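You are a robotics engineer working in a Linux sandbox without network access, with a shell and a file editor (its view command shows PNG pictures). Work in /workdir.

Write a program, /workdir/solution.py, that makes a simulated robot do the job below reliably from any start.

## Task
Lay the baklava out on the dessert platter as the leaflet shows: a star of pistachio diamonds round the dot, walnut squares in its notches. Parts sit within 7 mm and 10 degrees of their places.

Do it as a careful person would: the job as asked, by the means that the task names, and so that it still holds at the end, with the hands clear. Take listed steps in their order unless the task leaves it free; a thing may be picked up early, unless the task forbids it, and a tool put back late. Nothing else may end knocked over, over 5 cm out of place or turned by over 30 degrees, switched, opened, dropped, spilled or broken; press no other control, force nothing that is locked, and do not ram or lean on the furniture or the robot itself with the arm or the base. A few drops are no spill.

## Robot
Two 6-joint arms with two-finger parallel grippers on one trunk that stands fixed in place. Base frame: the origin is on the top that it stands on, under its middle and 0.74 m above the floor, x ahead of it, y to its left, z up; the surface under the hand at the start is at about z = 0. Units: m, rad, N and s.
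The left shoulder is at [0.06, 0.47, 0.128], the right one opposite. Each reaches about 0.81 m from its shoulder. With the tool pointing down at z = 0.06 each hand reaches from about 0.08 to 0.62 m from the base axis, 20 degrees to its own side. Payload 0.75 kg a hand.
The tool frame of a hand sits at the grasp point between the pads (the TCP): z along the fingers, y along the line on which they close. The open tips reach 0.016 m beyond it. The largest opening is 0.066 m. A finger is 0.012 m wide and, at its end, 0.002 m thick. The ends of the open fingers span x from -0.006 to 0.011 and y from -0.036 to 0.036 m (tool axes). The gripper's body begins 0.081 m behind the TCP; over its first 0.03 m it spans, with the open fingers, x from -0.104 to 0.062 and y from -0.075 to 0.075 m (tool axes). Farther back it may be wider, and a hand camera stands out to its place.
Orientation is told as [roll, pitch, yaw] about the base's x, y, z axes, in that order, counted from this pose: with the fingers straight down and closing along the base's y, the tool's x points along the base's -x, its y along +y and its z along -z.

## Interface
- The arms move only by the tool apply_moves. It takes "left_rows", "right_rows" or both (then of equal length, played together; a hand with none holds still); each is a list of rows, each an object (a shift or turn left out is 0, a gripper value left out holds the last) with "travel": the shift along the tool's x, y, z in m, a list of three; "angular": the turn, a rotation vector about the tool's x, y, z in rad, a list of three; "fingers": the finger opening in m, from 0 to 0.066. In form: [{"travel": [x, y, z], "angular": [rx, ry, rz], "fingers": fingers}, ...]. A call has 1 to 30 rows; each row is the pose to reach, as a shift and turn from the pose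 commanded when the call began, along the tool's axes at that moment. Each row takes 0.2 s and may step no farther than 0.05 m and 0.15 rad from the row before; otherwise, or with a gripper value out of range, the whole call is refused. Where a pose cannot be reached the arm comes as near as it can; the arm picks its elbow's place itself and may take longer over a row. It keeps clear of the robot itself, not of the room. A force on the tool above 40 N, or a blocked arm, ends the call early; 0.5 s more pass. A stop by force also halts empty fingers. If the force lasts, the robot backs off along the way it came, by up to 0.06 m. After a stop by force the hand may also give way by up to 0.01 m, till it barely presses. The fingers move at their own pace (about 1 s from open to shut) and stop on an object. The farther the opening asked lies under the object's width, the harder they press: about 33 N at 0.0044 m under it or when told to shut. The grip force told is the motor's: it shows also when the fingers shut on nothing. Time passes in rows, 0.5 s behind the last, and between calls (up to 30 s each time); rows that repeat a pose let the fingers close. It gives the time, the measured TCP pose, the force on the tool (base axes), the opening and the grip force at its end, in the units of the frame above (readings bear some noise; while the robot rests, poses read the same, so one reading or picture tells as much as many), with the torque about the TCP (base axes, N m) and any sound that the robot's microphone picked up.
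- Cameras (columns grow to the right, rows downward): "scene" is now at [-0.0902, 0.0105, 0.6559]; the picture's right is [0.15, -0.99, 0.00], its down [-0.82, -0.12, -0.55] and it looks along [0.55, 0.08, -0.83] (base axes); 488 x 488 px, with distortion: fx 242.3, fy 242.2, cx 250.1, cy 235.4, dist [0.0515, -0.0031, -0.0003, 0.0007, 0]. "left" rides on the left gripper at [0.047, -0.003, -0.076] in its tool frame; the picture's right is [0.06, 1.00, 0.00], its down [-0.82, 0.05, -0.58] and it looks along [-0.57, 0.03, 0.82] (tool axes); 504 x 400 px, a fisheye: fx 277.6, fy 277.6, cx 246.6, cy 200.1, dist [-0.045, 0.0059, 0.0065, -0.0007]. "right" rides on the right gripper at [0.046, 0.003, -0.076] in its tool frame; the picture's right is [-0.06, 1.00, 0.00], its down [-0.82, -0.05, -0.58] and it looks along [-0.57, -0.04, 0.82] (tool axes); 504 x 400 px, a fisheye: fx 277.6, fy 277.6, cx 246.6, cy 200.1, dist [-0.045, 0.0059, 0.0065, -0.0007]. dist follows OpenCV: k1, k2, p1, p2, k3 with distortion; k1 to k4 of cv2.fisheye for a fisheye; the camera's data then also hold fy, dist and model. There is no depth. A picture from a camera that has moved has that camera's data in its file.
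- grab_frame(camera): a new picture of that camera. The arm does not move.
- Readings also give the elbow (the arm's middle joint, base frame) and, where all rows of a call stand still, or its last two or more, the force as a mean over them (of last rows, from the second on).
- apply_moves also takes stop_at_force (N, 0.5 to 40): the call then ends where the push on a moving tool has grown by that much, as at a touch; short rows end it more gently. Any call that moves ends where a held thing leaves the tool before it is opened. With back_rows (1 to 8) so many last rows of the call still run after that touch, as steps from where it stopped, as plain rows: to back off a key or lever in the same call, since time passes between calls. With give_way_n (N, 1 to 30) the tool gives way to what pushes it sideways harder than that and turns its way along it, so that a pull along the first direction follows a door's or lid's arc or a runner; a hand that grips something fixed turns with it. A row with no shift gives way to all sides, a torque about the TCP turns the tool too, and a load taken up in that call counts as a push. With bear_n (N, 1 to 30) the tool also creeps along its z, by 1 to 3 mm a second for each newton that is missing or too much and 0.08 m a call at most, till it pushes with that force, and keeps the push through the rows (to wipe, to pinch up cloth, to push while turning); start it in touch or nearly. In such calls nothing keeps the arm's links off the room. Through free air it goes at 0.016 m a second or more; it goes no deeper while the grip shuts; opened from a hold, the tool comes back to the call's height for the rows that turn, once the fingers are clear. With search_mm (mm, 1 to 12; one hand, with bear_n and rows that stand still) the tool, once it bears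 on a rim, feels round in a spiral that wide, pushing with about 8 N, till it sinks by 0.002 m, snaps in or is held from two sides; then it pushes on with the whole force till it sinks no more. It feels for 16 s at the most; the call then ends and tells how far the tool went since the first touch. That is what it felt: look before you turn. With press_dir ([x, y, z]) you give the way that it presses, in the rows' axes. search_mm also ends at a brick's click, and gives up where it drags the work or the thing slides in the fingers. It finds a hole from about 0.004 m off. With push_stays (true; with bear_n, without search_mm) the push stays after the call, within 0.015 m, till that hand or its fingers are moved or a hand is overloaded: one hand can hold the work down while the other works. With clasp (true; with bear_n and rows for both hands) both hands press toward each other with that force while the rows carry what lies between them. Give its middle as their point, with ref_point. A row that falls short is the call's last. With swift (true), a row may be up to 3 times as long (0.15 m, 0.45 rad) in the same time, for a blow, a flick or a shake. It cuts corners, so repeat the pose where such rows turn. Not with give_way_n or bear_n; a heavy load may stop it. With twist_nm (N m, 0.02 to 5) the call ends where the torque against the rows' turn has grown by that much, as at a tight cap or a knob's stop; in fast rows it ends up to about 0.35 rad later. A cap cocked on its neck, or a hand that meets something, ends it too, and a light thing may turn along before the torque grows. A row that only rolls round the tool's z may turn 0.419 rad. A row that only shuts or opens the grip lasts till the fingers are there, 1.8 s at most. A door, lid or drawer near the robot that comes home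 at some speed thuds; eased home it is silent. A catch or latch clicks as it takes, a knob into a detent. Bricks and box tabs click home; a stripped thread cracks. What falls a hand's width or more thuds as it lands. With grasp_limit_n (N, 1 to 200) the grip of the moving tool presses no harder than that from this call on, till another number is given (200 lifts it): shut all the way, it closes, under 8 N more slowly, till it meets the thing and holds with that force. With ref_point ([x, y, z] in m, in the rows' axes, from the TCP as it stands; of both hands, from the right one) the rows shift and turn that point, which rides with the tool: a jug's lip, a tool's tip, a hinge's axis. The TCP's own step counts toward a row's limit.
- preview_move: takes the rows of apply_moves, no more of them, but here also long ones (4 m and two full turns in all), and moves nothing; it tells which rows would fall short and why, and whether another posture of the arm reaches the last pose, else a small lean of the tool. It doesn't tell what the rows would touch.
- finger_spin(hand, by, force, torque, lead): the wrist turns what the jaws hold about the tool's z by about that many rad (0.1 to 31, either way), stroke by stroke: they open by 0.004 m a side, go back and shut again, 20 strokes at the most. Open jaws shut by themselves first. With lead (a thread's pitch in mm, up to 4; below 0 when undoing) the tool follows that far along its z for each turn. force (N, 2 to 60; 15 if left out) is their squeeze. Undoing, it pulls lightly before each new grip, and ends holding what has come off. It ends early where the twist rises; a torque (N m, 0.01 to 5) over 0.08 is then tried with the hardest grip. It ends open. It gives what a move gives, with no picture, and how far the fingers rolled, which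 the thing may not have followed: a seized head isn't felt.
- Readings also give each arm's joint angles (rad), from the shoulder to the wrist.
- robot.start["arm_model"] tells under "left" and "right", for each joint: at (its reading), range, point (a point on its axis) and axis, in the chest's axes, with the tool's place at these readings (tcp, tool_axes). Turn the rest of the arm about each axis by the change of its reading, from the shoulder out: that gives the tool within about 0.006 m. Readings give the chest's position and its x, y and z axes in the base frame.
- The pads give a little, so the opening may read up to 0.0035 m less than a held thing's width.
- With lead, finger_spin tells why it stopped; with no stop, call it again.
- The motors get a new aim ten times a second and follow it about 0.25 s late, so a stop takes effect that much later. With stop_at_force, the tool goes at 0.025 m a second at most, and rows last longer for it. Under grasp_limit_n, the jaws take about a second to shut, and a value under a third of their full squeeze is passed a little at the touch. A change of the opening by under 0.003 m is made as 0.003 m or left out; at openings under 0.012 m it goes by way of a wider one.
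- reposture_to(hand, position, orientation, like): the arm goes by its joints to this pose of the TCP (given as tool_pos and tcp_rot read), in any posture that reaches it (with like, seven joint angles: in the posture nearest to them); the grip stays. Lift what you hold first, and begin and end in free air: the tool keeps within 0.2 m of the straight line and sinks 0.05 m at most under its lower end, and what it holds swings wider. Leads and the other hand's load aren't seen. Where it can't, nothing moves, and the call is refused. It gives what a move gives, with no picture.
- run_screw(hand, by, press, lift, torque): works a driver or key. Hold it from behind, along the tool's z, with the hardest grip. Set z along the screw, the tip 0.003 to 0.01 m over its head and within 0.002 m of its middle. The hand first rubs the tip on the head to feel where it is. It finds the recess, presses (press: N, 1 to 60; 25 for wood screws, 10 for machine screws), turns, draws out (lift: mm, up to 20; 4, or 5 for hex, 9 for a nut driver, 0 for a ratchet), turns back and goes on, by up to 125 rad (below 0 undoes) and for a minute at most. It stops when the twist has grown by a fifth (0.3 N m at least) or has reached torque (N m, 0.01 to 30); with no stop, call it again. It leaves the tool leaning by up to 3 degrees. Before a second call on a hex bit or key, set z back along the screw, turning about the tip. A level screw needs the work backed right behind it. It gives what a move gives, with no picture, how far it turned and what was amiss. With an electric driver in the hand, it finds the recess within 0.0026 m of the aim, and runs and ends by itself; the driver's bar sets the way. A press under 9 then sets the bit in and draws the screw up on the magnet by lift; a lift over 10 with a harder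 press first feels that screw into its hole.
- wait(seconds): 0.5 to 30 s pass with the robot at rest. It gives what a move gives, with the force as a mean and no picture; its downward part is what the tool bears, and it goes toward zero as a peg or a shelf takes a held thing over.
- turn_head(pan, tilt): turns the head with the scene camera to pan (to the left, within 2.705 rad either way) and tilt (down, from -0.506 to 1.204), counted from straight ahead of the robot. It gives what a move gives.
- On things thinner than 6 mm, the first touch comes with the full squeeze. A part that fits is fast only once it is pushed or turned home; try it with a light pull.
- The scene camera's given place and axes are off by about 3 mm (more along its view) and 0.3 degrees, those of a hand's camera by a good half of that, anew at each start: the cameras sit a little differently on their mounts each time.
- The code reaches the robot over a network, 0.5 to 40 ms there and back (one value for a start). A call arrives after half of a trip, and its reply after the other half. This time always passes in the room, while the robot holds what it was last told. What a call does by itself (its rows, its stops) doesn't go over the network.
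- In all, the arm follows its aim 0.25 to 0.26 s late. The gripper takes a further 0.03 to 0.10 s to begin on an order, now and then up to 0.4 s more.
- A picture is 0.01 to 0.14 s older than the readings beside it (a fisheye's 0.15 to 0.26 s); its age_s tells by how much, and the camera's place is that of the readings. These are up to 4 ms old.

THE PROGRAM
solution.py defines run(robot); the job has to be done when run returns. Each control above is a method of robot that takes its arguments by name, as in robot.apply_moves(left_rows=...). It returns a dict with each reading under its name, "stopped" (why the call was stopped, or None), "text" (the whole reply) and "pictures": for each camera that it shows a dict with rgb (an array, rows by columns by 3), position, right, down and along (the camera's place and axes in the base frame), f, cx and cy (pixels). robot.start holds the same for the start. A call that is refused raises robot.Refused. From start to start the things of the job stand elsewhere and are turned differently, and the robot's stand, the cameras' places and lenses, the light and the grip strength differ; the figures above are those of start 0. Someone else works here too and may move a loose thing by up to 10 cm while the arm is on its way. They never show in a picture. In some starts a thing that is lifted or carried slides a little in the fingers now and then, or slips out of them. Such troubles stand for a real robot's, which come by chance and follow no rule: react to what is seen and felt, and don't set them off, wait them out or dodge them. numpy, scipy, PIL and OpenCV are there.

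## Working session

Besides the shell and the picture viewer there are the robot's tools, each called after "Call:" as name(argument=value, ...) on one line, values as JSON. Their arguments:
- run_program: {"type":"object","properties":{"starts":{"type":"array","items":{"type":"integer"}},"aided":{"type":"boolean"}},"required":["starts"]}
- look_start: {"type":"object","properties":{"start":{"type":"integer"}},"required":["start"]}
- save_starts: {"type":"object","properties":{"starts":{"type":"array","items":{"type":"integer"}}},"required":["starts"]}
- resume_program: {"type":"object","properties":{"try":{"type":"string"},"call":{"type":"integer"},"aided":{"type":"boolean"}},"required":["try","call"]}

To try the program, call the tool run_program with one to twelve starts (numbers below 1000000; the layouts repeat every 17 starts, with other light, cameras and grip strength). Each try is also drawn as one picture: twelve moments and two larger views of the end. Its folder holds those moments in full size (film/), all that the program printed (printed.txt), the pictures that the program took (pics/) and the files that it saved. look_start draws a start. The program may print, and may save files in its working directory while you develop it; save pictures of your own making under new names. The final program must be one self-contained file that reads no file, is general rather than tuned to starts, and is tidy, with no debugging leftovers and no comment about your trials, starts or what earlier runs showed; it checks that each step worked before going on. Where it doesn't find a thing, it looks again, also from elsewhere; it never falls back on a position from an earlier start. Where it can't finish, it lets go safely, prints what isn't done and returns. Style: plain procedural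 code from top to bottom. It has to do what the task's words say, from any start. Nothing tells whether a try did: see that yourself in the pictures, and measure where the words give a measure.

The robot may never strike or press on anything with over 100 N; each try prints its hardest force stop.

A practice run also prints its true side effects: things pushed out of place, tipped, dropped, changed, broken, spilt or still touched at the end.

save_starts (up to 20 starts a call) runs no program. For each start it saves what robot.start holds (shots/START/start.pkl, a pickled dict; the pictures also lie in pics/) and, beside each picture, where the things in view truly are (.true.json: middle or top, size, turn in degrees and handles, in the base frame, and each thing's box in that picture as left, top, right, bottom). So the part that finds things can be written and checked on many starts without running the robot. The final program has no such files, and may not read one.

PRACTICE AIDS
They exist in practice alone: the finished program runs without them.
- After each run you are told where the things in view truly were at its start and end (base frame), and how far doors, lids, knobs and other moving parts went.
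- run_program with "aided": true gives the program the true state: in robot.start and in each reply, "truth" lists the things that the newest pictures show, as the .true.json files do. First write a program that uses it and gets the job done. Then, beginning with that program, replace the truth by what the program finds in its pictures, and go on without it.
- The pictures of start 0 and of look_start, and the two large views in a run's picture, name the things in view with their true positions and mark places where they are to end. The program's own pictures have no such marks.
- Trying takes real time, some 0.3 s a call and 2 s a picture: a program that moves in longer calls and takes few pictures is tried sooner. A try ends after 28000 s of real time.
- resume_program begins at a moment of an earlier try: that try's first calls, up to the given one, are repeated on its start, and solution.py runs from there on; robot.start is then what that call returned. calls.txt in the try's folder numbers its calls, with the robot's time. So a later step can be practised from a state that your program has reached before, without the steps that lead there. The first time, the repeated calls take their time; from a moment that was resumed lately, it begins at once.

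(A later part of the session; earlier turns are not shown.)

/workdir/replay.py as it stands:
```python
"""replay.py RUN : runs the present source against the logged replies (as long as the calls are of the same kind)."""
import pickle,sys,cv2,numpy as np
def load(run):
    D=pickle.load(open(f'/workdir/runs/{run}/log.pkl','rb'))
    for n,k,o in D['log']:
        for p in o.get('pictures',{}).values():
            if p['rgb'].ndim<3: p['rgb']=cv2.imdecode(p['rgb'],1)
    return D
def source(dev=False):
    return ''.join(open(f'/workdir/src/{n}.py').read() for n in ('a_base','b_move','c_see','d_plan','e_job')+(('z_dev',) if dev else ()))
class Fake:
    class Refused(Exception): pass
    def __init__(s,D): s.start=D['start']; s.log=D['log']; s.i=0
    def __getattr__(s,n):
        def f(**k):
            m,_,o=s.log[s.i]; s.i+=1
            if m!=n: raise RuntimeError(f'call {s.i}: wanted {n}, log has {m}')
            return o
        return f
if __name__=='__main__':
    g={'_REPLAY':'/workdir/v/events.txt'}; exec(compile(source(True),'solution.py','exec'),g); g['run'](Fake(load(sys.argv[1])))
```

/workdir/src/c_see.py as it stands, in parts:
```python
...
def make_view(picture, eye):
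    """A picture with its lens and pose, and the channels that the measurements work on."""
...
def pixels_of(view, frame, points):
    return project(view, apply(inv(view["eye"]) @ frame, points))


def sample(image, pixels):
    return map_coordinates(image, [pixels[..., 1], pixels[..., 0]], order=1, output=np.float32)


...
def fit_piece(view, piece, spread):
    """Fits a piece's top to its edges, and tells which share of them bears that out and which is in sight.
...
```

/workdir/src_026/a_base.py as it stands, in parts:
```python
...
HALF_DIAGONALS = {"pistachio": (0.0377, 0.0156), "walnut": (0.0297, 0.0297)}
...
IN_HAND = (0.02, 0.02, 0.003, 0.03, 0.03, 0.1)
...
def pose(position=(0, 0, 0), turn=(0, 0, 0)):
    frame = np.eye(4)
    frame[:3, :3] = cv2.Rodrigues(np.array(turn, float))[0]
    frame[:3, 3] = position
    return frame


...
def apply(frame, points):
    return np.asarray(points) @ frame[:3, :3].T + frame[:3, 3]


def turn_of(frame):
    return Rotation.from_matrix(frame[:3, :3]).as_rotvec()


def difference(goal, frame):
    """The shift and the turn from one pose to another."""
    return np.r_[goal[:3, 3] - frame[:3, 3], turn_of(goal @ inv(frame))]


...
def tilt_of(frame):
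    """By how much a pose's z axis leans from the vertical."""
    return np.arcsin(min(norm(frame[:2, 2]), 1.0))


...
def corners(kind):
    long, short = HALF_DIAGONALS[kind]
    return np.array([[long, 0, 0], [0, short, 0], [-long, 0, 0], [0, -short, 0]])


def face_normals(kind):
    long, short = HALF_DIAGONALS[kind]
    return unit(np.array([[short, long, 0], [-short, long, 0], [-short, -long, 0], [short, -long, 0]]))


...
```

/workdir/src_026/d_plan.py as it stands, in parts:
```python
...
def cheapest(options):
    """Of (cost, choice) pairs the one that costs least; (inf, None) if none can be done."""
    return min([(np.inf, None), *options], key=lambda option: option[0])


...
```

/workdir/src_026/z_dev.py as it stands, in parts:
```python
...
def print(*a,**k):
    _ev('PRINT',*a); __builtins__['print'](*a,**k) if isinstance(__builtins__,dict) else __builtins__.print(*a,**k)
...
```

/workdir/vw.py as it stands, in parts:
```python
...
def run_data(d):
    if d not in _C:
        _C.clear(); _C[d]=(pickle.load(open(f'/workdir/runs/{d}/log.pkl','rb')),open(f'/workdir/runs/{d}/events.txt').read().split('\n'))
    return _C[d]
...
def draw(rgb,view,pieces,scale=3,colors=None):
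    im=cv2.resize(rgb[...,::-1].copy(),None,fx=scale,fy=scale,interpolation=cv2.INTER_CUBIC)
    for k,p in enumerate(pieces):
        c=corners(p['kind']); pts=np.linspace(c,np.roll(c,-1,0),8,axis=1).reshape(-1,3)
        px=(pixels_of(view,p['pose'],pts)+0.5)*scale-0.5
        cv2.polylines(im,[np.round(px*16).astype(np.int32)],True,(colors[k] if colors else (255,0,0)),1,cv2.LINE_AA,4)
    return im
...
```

```bash
cd /workdir; ls dump | wc -l; cat > e22.py <<'EOF'
import pickle,glob,numpy as np,os
from vw import *
R=[]
for f in sorted(glob.glob('dump/*.pkl')):
    for r in pickle.load(open(f,'rb')):
        if r['what']=='follow' and r['tool'] is not None:
            o=r['res']; T=inv(r['tool'])
            if o is None: R.append((f[5:-4],r['i'],r['piece']['kind'][0],0,np.zeros(3),np.zeros(3))); continue
            a=T@r['piece']['pose']; b=T@o['pose']; d=difference(b,a)
            R.append((f[5:-4],r['i'],r['piece']['kind'][0],o['support'],d[:3]*1000,np.degrees(d[3:])))
S=np.array([r[3] for r in R]); print(len(R),np.histogram(S,[0,.1,.5,.6,.7,.8,.9,1.01])[0])
for r in R:
    if norm(r[4][:2])>2.5 or r[3]<0.6 or abs(r[4][2])>4.5: print(r[0],r[1],r[2],f'{r[3]:.2f}',r[4],r[5])
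EOF
python3 e22.py
```

```text
20
1547 [  5   5  19 108 266 408 736]
024_start17 379 w 0.91 [ 0.2 -0.1  5.6] [ 0.1 -2.5  0.3]
024_start17 437 w 0.75 [-0.4 -0.   5.3] [-0.  -0.2  0.5]
024_start20 202 w 0.66 [ 5.9 -0.3  0.5] [-0.1 -0.2  0.1]
024_start20 207 w 0.59 [ 2.  -0.  -0.2] [-0.  -0.7 -0.6]
024_start20 254 w 0.56 [ 6.3 -0.1  0.7] [-0.  -0.6 -0.4]
024_start20 258 w 0.83 [-7.4  0.1 -0.4] [-0.4 -0.2  0.1]
024_start20 342 w 0.67 [ 4.9 -0.1  1. ] [0.  0.1 0.5]
024_start20 406 w 0.77 [0.7 0.1 5.7] [-0.3 -1.7 -0.1]
024_start21 367 p 0.58 [0.9 0.4 1.6] [ 0.5 -0.3  0.3]
024_start21 500 w 0.69 [ 4.9 -0.   0.9] [0.1 0.  1.1]
024_start22 363 w 0.97 [ 0.9 -0.1 -5.6] [-0.1 -1.4  0.9]
024_start22 457 w 0.88 [-4.   0.5  2.7] [-0.7 -0.4 -2. ]
024_start23 217 w 0.88 [-0.3  0.   4.9] [-0.2 -1.5  0. ]
024_start23 243 w 0.62 [5.2 0.  0.8] [-0.  -0.7 -0.4]
024_start23 245 w 0.89 [-5.4  0.  -0.6] [ 0.  -0.9 -0.4]
024_start23 347 w 0.64 [ 5.7 -0.3  1.8] [-0.  -0.3  0.4]
024_start23 355 w 0.89 [-5.7 -0.1 -0.3] [-0.8  0.3  0.1]
024_start23 421 w 0.94 [ 2.7 -0.3  2.9] [-0.4 -3.7 -0.2]
024_start24 292 w 0.66 [-2.7  0.1  0.1] [-0.5  0.3 -0.8]
024_start24 294 w 0.58 [-0.2 -0.2 -0.1] [-0.3  0.2  1. ]
024_start24 343 w 0.59 [-0.4  0.1  0.7] [-0.2 -0.7 -1.6]
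024_start24 466 w 0.59 [-0.1 -0.   0.2] [-0.1 -0.7  0.3]
024_start26 336 w 0.59 [ 0.5 -0.  -0.1] [-0.3 -1.5  0. ]
024_start28 384 w 0.59 [ 0.5  0.1 -0.3] [ 0.  -0.3 -0.2]
024_start28 431 w 0.59 [ 1.1 -0.2 -0.1] [-0.6 -1.   1.4]
024_start29 279 p 0.92 [-2.9  0.2  0.5] [ 0.5 -0.2  0.1]
024_start29 447 w 0.69 [ 5.1  0.  -0. ] [-0.1 -0.1 -0.2]
024_start31 291 w 0.61 [-3.6  0.  -0. ] [-0.5 -0.2 -0.4]
024_start31 293 w 0.80 [ 2.7 -0.2  0.4] [-0.3  1.   0.3]
024_start31 378 w 0.67 [1.9 0.1 6. ] [-0.3 -0.9 -0.4]
026_start35 288 w 0.86 [-0.1 -0.2  5.5] [-0.6 -0.5 -0.2]
026_start35 314 w 0.75 [-1.  -0.3  5.1] [-0.7 -1.3 -0.1]
026_start37 393 w 0.53 [ 0.9  0.2 -1. ] [ 0.  -2.  -0.1]
026_start37 511 w 0.59 [ 7.6 -0.5 -0.1] [-0.3 -0.5 -0.2]
026_start37 519 w 0.44 [-2.7  0.4  0.3] [ 0.  -0.3 -0.4]
026_start37 521 w 0.00 [0. 0. 0.] [0. 0. 0.]
026_start37 523 w 0.41 [-0.  -0.2 -0.7] [-0.1 -0.2 -0.3]
026_start37 525 w 0.00 [0. 0. 0.] [0. 0. 0.]
026_start37 527 w 0.42 [ 0.1 -0.1 -0.6] [ 0.  -0.3  0.2]
026_start37 530 w 0.00 [0. 0. 0.] [0. 0. 0.]
026_start37 534 w 0.00 [0. 0. 0.] [0. 0. 0.]
026_start37 536 w 0.00 [0. 0. 0.] [0. 0. 0.]
026_start37 538 w 0.42 [-20.5  -4.7   4.2] [ 1.8  0.3 16.5]
026_start37 540 w 0.48 [ 2.5  1.7 -3.6] [ 0.1  1.2 -0.2]
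026_start37 542 w 0.53 [1.  0.2 0.1] [-1.2  2.3 -2.2]
026_start37 544 w 0.56 [ 4.2  1.1 -0.4] [-1.4  0.8 -1.3]
026_start37 546 w 0.50 [ 2.8  0.8 -1.3] [-0.5  0.8 -1. ]
026_start39 366 w 0.50 [-1.2  0.1  0.3] [ 0.  -1.  -0.5]
026_start39 479 w 0.62 [10.8  0.3 -2.6] [0.5 0.3 0.9]
026_start39 481 w 0.73 [-11.   -0.3   2.7] [-0.3 -1.6 -0.8]
026_start40 284 w 0.73 [ 0.9 -0.2  4.8] [ 0.5 -0.5  0.9]
026_start41 149 p 0.94 [-2.8  0.1  0.1] [-0.5 -0.2  0.5]
026_start41 291 w 0.66 [-3.7  0.1  0.4] [-0.5  0.7 -0.3]
026_start41 294 w 0.75 [ 5.4 -0.2 -1.7] [-0.3 -2.8  0.7]
026_start41 348 w 0.58 [ 0.4 -0.2  1.1] [ 0.1 -1.5  0.3]
026_start41 350 w 0.69 [2.9 0.  0.4] [-0.  -0.1 -0.2]
026_start41 353 w 0.83 [-3.3 -0.1 -0.2] [-0.3  0.3  0.1]
026_start41 412 w 0.67 [ 3.   0.1 -0.4] [-0.2 -0.7 -0.4]
026_start41 415 w 0.62 [ 2.6 -0.1  0.5] [0.  0.4 0.2]
026_start41 417 w 0.73 [-2.9 -0.  -0.9] [ 0.  -0.5 -0.2]
026_start41 419 w 1.00 [-2.7 -0.  -0.6] [-0.4 -1.2 -0.1]
026_start41 451 w 0.58 [11.1  0.7 -3.4] [ 1.1 -0.5  2.3]
026_start41 453 w 0.66 [-10.8  -0.5   2.3] [ 0.  -1.9 -1.6]
026_start41 455 w 0.59 [0.1 0.1 0.3] [ 0.6 -0.1 -0.6]
026_start42 91 p 0.98 [ 2.5 -0.2  2.2] [ 0.2  0.8 -0.4]
026_start42 498 w 0.69 [ 5.  -0.   0.3] [-0.2  0.   0.1]
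026_start44 463 w 0.56 [ 0.9 -0.2 -0.5] [ 0.2 -1.3 -1.1]
026_start44 466 w 0.64 [ 4.6 -0.2  1.1] [-0.  -0.7  1. ]
```

```bash
cd /workdir; cat >> vw.py <<'EOF'
def records(run): return pickle.load(open(f'/workdir/dump/{run}.pkl','rb'))
def pic_of(run,i):
    D,_=run_data(run); p=dict(list(D['log'][i-1][2]['pictures'].values())[0]); p['rgb']=cv2.imdecode(p['rgb'],1); return p
EOF
cat > e23.py <<'EOF'
from vw import *
cases=[('024_start20',202),('024_start20',254),('024_start20',342),('024_start21',500),('024_start23',243),('024_start23',347),('024_start31',291),('026_start37',511),('026_start37',519),('026_start39',479),('026_start41',451),('026_start41',412)]
ims=[]
for run,i in cases:
    r=[r for r in records(run) if r['i']==i and r['what']=='follow'][0]; p=pic_of(run,i); v=make_view(p,r['eye'])
    f=fit_piece(v,r['piece'],IN_HAND)
    print(run,i,f"{f['support']:.2f} {r['res']['support']:.2f}", difference(inv(r['tool'])@f['pose'],inv(r['tool'])@r['piece']['pose'])[:3]*1000)
    ims.append(draw(p['rgb'],v,[f,r['res']],3,[(0,255,0),(255,0,0)])[220:740,490:1000])
cv2.imwrite('v/a.png',np.vstack([np.hstack(ims[k:k+4]) for k in (0,4,8)]))
EOF
python3 e23.py
```

```text
024_start20 202 0.61 0.66 [ 0.7 -0.3 -0.2]
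024_start20 254 0.38 0.56 [ 2.5 -0.1 -1.1]
024_start20 342 0.00 0.67 [ 1.8 -0.3 -1.3]
024_start21 500 0.62 0.69 [-1.1  0.   0.2]
024_start23 243 0.56 0.62 [0.  0.  0.2]
024_start23 347 0.62 0.64 [ 1.7 -0.3  0.7]
024_start31 291 0.55 0.61 [ 2.2 -0.  -0.2]
026_start37 511 0.55 0.59 [ 1.1 -0.3  0.2]
026_start37 519 0.42 0.44 [-2.7  0.5  0.3]
026_start39 479 0.58 0.62 [ 1.6  0.1 -0.3]
026_start41 451 0.50 0.58 [ 0.1 -0.  -1.2]
026_start41 412 0.67 0.67 [ 3.   0.1 -0.4]
```

View /workdir/v/a.png

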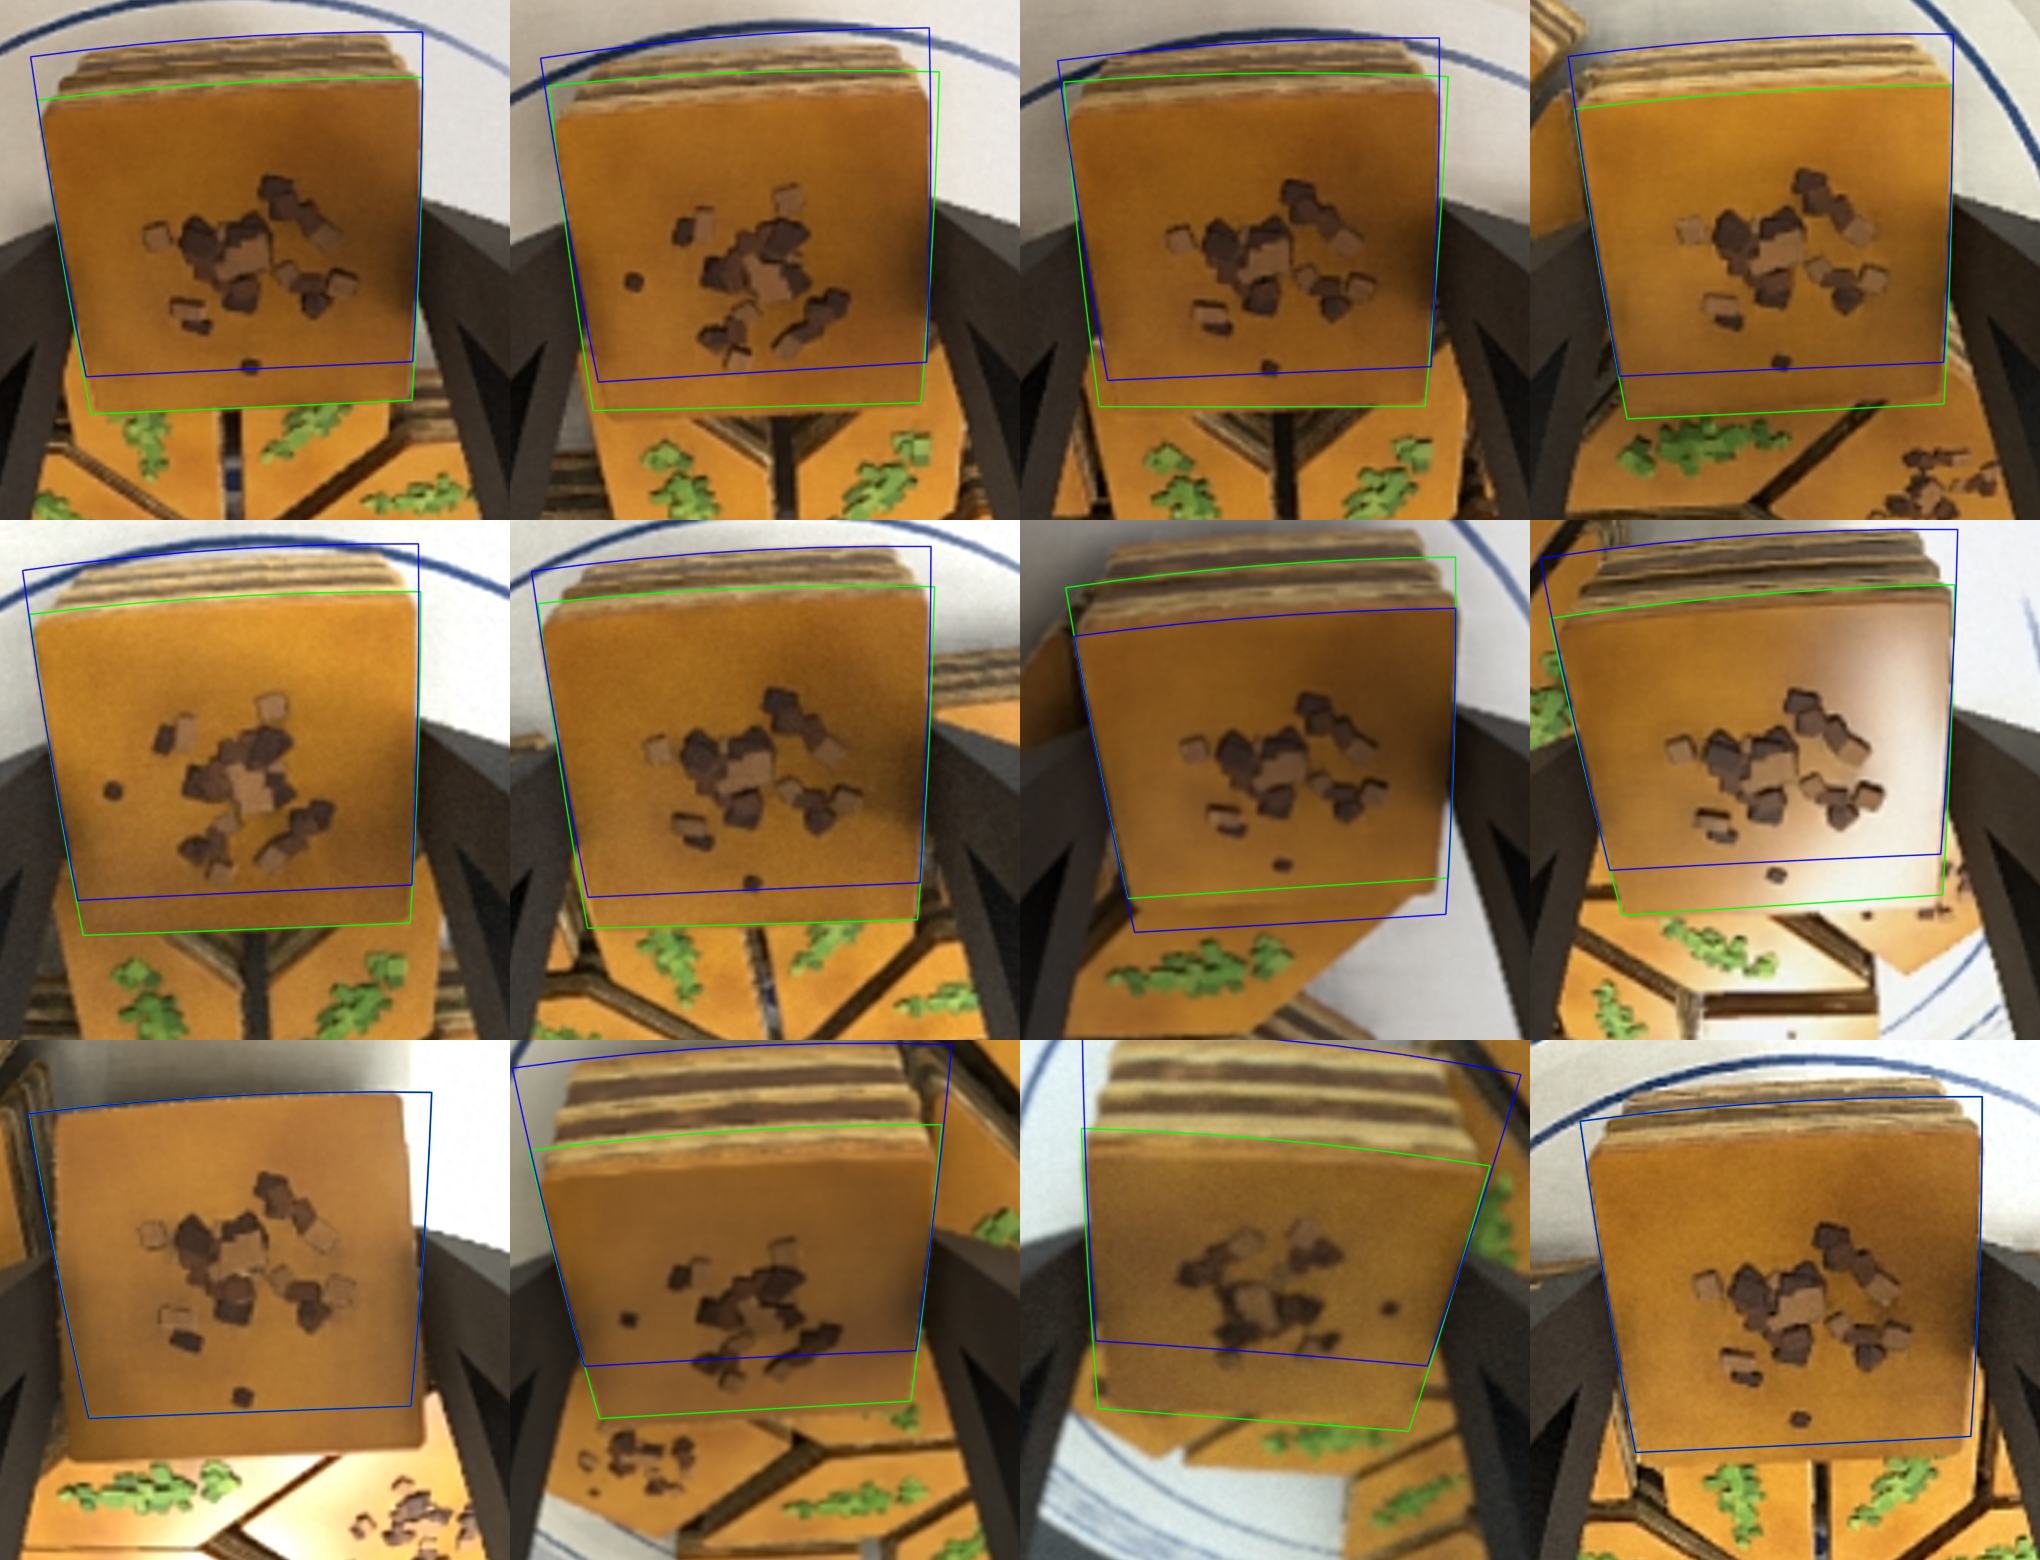

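```bash
cd /workdir; cat > nl.py <<'EOF'
from vw import *
from scipy.ndimage import gaussian_gradient_magnitude
PAR=dict(inner=(0.0015,0.003),wi=0.5,pen=0.02,pens=0.3,sig=0.8,pw=0.5,cap=0.12)
def edge_points(kind):
    ends = corners(kind)
    shares = np.linspace(0.12, 0.88, 16)[:, None]
    return np.vstack([a + shares * (b - a) for a, b in zip(ends, np.roll(ends, -1, 0))]), np.repeat(face_normals(kind), 16, 0)
def find_load(view, tool, piece):
    rough = sum(gaussian_gradient_magnitude(view[channel], PAR['sig']) for channel in ("golden", "light"))
    rough = np.minimum(rough,PAR['cap'])**PAR['pw']
    points, normals = edge_points(piece["kind"])
    points = points - normals * np.array([0, *PAR['inner']])[:, None, None]
    w=np.r_[1,[-PAR['wi']]*len(PAR['inner'])]
    prior=frame = inv(tool) @ piece["pose"]
    for step,nx,nz,npitch in ((0.001,8,8,9),(0.0003,4,4,4)):
        shifts = np.mgrid[-nx:nx+1, 0:1, -nz:nz+1].reshape(3, -1).T * step
        options = []
        for swivel in np.arange(-npitch, npitch+1) * step * 90:
            turned = pose(frame[:3,3], (0, swivel, 0)) @ pose(-frame[:3,3]) @ frame
            scores = sample(rough, pixels_of(view, tool, apply(turned, points) + shifts[:, None, None])).mean(2) @ w
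            scores -= PAR['pen']*norm(turn_of(turned@inv(prior))) + PAR['pens']*norm(turned[:3,3]+shifts-prior[:3,3],axis=1)
            options.append((-scores.max(), pose(shifts[scores.argmax()]) @ turned))
        score, frame = cheapest(options)
    return {"kind":piece['kind'],"pose":tool@frame,"support":-score}
EOF
cat > e24.py <<'EOF'
from nl import *
import time
cases=[('024_start20',202),('024_start20',254),('024_start20',342),('024_start21',500),('024_start23',243),('024_start23',347),('024_start31',291),('026_start37',511),('026_start37',519),('026_start39',479),('026_start41',451),('026_start41',412)]
ims=[]
for run,i in cases:
    r=[r for r in records(run) if r['i']==i and r['what']=='follow'][0]; p=pic_of(run,i); v=make_view(p,r['eye'])
    t=time.process_time(); f=find_load(v,r['tool'],r['piece']); t=time.process_time()-t
    d=difference(inv(r['tool'])@f['pose'],inv(r['tool'])@r['piece']['pose'])
    print(run,i,f"{f['support']:.3f} {t:.2f}s", d[:3]*1000,np.degrees(d[3:]))
    ims.append(draw(p['rgb'],v,[f],3,[(0,255,0),(255,0,0)])[220:740,490:1000])
cv2.imwrite('v/a.png',np.vstack([np.hstack(ims[k:k+4]) for k in (0,4,8)]))
EOF
python3 e24.py
```

```text
024_start20 202 0.195 0.18s [-0.3  0.   0.9] [-0.  -1.5 -0. ]
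024_start20 254 0.192 0.15s [-1.  -0.   1.3] [0. 0. 0.]
024_start20 342 0.187 0.14s [-1.3 -0.   1.6] [-0.  0.  0.]
024_start21 500 0.176 0.15s [-0.7 -0.   1.3] [ 0.  -2.1 -0. ]
024_start23 243 0.184 0.16s [-1.  -0.   1.3] [0. 0. 0.]
024_start23 347 0.183 0.15s [0.  0.  1.7] [-0.  0.  0.]
024_start31 291 0.164 0.15s [-3.6  0.   2.9] [0.  5.2 0. ]
026_start37 511 0.177 0.14s [-0.7  0.   1.1] [-0.  -2.1 -0. ]
026_start37 519 0.219 0.14s [-3.4 -0.   1. ] [  0.  -35.6   0. ]
026_start39 479 0.151 0.15s [1.3 0.  0.1] [-0.  -5.2 -0. ]
026_start41 451 0.132 0.15s [-2.   0.   0.3] [-0.  0. -0.]
026_start41 412 0.189 0.17s [-1.3  0.   1.3] [ 0. -0. -0.]
```

View /workdir/v/a.png

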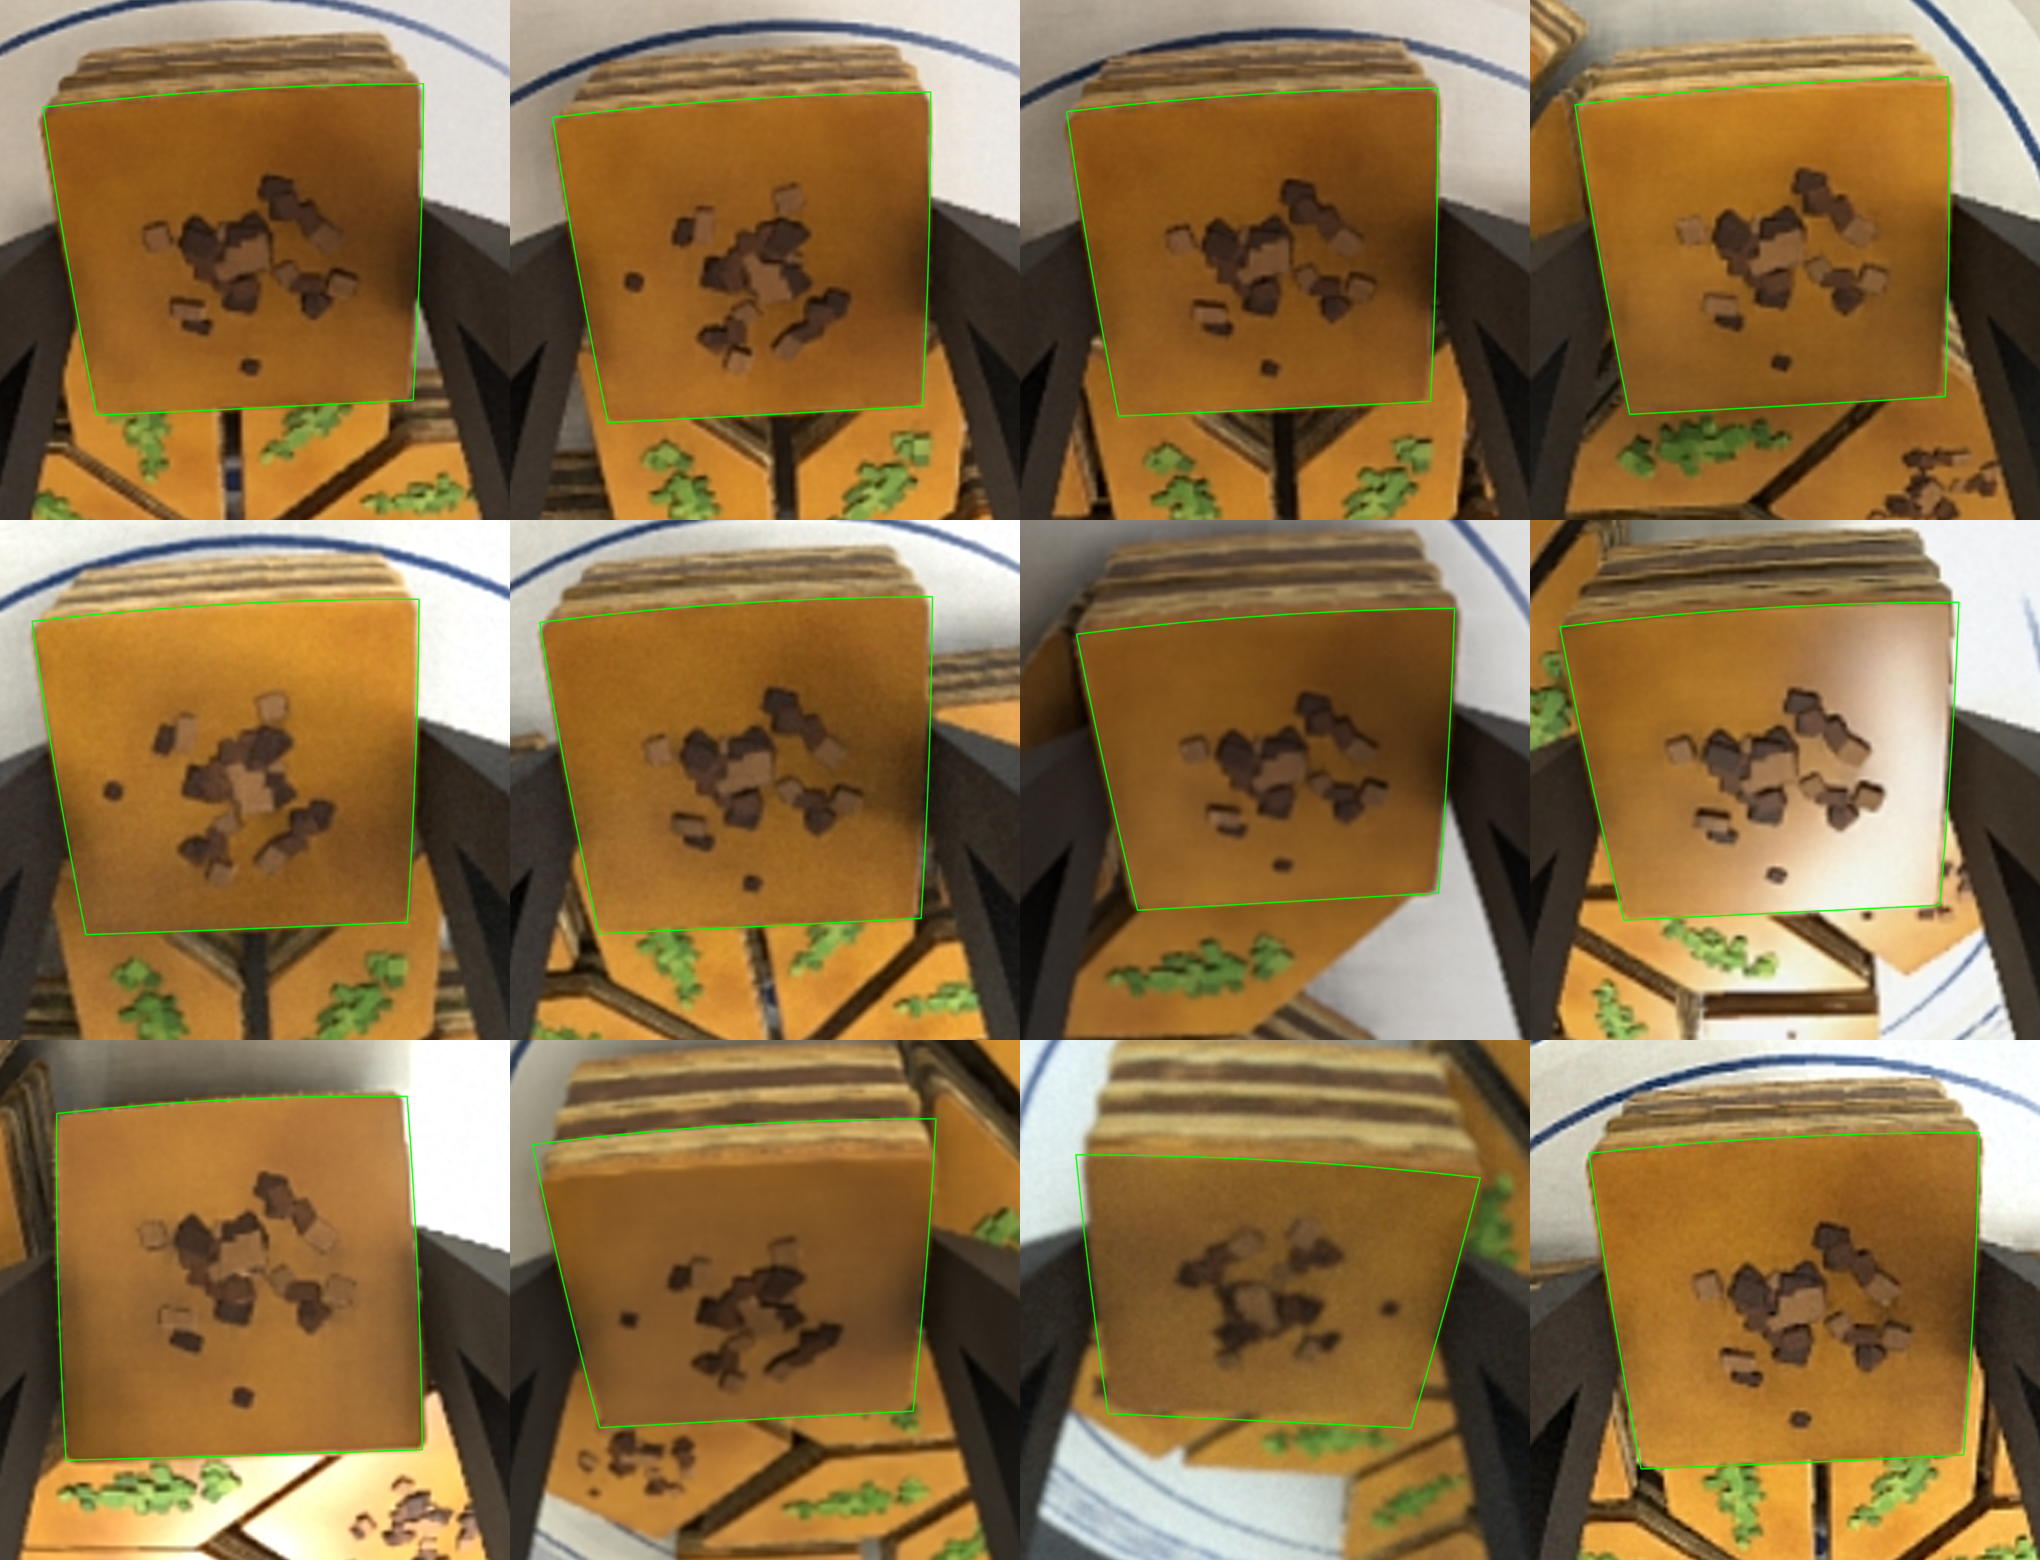

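```bash
cd /workdir; ls dump | wc -l; cat /tmp/dump.log | tail -3
```

```text
22
```

```bash
cd /workdir; ls dump | wc -l; awk '$2!=$3' /tmp/dump.log; cat > e25.py <<'EOF'
"""dataset of in-hand sequences"""
from vw import *
out=[]
for f in sorted(glob.glob('dump/0*.pkl')):
    run=f[5:-4]; seq=None
    D,_=run_data(run)
    for r in records(run):
        if r['what']=='follow' and r['tool'] is not None:
            if seq is None: seq=[]; out.append(seq)
            p=dict(list(D['log'][r['i']-1][2]['pictures'].values())[0]); rgb=cv2.imdecode(p['rgb'],1)
            p['rgb']=cv2.imencode('.png',rgb[30:290,110:390])[1]; p['cx']-=110; p['cy']-=30
            T=inv(r['tool'])
            seq.append(dict(run=run,i=r['i'],pic=p,mount=T@r['eye'],kind=r['piece']['kind'],prior=T@r['piece']['pose'],old=None if r['res'] is None else T@r['res']['pose'],s=0 if r['res'] is None else r['res']['support'],z=r['tool'][2,3]))
        elif r['what']=='follow': seq=None
pickle.dump(out,open('dump/inhand.pk','wb')); print(len(out),sum(map(len,out)))
EOF
python3 e25.py; ls -la dump/inhand.pk
```

```text
35
711 2682
-rw-r--r-- 1 agent agent 301315278 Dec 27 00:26 dump/inhand.pk
```

```bash
cd /workdir; cat > e26.py <<'EOF'
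import nl
from nl import *
S=pickle.load(open('dump/inhand.pk','rb'))
def view_of(r):
    p=dict(r['pic']); p['rgb']=cv2.imdecode(p['rgb'],1); return make_view(p,r['mount']),p['rgb']
def track(seq):
    P=seq[0]['prior']; out=[]
    for r in seq:
        v,_=view_of(r); f=nl.find_load(v,np.eye(4),{'kind':r['kind'],'pose':P}); out.append((f['pose'],f['support'],P)); P=f['pose']
    return out
if __name__=='__main__':
    nl.PAR.update(eval(sys.argv[3]) if len(sys.argv)>3 else {})
    res={k:track(S[k]) for k in range(int(sys.argv[1]),len(S),int(sys.argv[2]))}
    pickle.dump(res,open(f'dump/res{sys.argv[1]}.pk','wb'))
EOF
export OMP_NUM_THREADS=1 OPENBLAS_NUM_THREADS=1; time (python3 e26.py 0 2 & python3 e26.py 1 2; wait)
cat > e27.py <<'EOF'
from e26 import *
res={}
for a in sys.argv[1:]: res.update(pickle.load(open(f'dump/res{a}.pk','rb')))
for kind in HALF_DIAGONALS:
    first=[];later=[];vs=[];ofirst=[];olater=[];sc=[]
    for k,R in res.items():
        if S[k][0]['kind']!=kind: continue
        for j,(r,(P,s,prior)) in enumerate(zip(S[k],R)):
            d=difference(P,prior)[[0,2,4]]*[1000,1000,57.3]; (later if j else first).append(d); sc.append(s)
            if r['old'] is not None:
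                (olater if j else ofirst).append(difference(r['old'],r['prior'])[[0,2,4]]*[1000,1000,57.3])
                if r['s']>0.88: vs.append(difference(P,r['old'])[[0,1,2,4]]*[1000,1000,1000,57.3])
    print(kind,'score',np.round(np.percentile(sc,[0,1,5,50,95]),3).tolist())
    for n,A in (('first',first),('old first',ofirst),('later',later),('old later',olater),('vs old',vs)):
        print(f'  {n:10}',len(A),' | '.join(str(np.percentile(np.array(A)[:,c],[1,5,25,50,75,95,99])) for c in range(len(A[0]))))
EOF
python3 e27.py 0 1
```

```text
pistachio score [0.135, 0.153, 0.179, 0.215, 0.241]
  first      351 [-3.4 -2.7 -1.6 -0.7 -0.3  0.7  1.6] | [-1.1 -0.6  0.3  1.1  1.8  3.7  5. ] | [-3.6 -2.6 -0.   0.   1.5  1.5  3.1]
  old first  351 [-2.2 -1.7 -0.8 -0.3  0.3  1.   1.7] | [-1.7 -1.3 -0.4  0.2  0.9  2.6  3.7] | [-1.3 -0.9 -0.2  0.1  0.3  0.6  0.9]
  later      873 [-1.2 -0.3  0.   0.   0.   0.3  0.7] | [-1.2 -0.8 -0.3  0.   0.3  0.6  1.8] | [-1.5 -1.5 -0.   0.   0.   1.5  3.1]
  old later  873 [-0.6 -0.2 -0.   0.1  0.2  0.5  1.2] | [-1.5 -0.8 -0.4 -0.2  0.   0.4  0.8] | [-1.4 -0.9 -0.4 -0.1  0.2  0.4  0.6]
  vs old     1016 [-2.7 -2.3 -1.2 -0.6 -0.2  0.3  0.7] | [-0.5 -0.4 -0.2 -0.1  0.   0.4  0.5] | [-0.6 -0.1  0.5  1.   1.6  2.5  3.1] | [-5.2 -2.8 -0.8  0.1  1.3  3.   4. ]
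walnut score [0.089, 0.138, 0.158, 0.195, 0.224]
  first      360 [-3.5 -2.7 -1.6 -0.7 -0.3  1.   2.1] | [-1.2 -0.6  0.3  1.   1.8  4.9  6.9] | [-5.6 -5.2 -1.5 -0.   0.   1.5  3.1]
  old first  360 [-1.7 -1.3 -0.4  0.1  0.6  1.9  5.3] | [-2.6 -1.5 -0.8 -0.2  0.5  3.   5.6] | [-3.3 -2.7 -1.9 -1.5 -1.  -0.2  0.4]
  later      1098 [-1.7 -0.3  0.   0.   0.   0.3  1.2] | [-1.2 -0.6  0.   0.   0.3  0.6  1.2] | [-5.2 -1.5 -0.   0.   0.   1.5  4.6]
  old later  1093 [-3.3 -1.2 -0.1  0.   0.2  1.6  4.7] | [-1.5 -0.7 -0.2  0.   0.2  0.7  1.4] | [-3.2 -2.1 -0.9 -0.3  0.1  0.8  2.2]
  vs old     410 [-3.3 -2.7 -1.4 -0.7 -0.4 -0.1  0.3] | [-0.2 -0.2  0.   0.2  0.3  0.4  0.5] | [-0.1  0.4  0.8  1.1  1.5  2.2  2.9] | [-1.7 -1.   0.   1.   2.9  5.1  7.7]
real	4m45.390s
user	7m15.979s
sys	0m56.787s
```

```bash
cd /workdir; cat > e28.py <<'EOF'
from e26 import *
import collections
res={}
for a in (0,1): res.update(pickle.load(open(f'dump/res{a}.pk','rb')))
by=collections.defaultdict(list); big=[]
for k,R in res.items():
    for j,(r,(P,s,prior)) in enumerate(zip(S[k],R)):
        if r['s']>0.88:
            d=difference(P,r['old'])[[0,2,4]]*[1000,1000,57.3]; by[r['run'][4:],round(r['mount'][1,3]>0)].append(d)
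            if d[0]<-2.2 and j==1: big.append((k,j))
print(' '.join(f"{k[0][5:]}:{np.median(v,0)[0]:.1f}/{np.median(v,0)[1]:.1f}" for k,v in sorted(by.items())))
ims=[]
for k,j in big[::max(1,len(big)//8)][:8]:
    r=S[k][j]; v,rgb=view_of(r); print(r['run'],r['i'],np.degrees(tilt_of(r['old'])).round())
    ims.append(draw(rgb,v,[{'kind':r['kind'],'pose':res[k][j][0]},{'kind':r['kind'],'pose':r['old']}],3,[(0,255,0),(255,0,0)])[100:660,160:670])
cv2.imwrite('v/a.png',np.vstack([np.hstack(ims[k:k+4]) for k in (0,4)]))
EOF
python3 e28.py
```

```text
Traceback (most recent call last):
  File "/workdir/e28.py", line 9, in <module>
    d=difference(P,r['old'])[[0,2,4]]*[1000,1000,57.3]; by[r['run'][4:],round(r['mount'][1,3]>0)].append(d)
                                                                        ~~~~~^^^^^^^^^^^^^^^^^^^
TypeError: type numpy.bool doesn't define __round__ method
```

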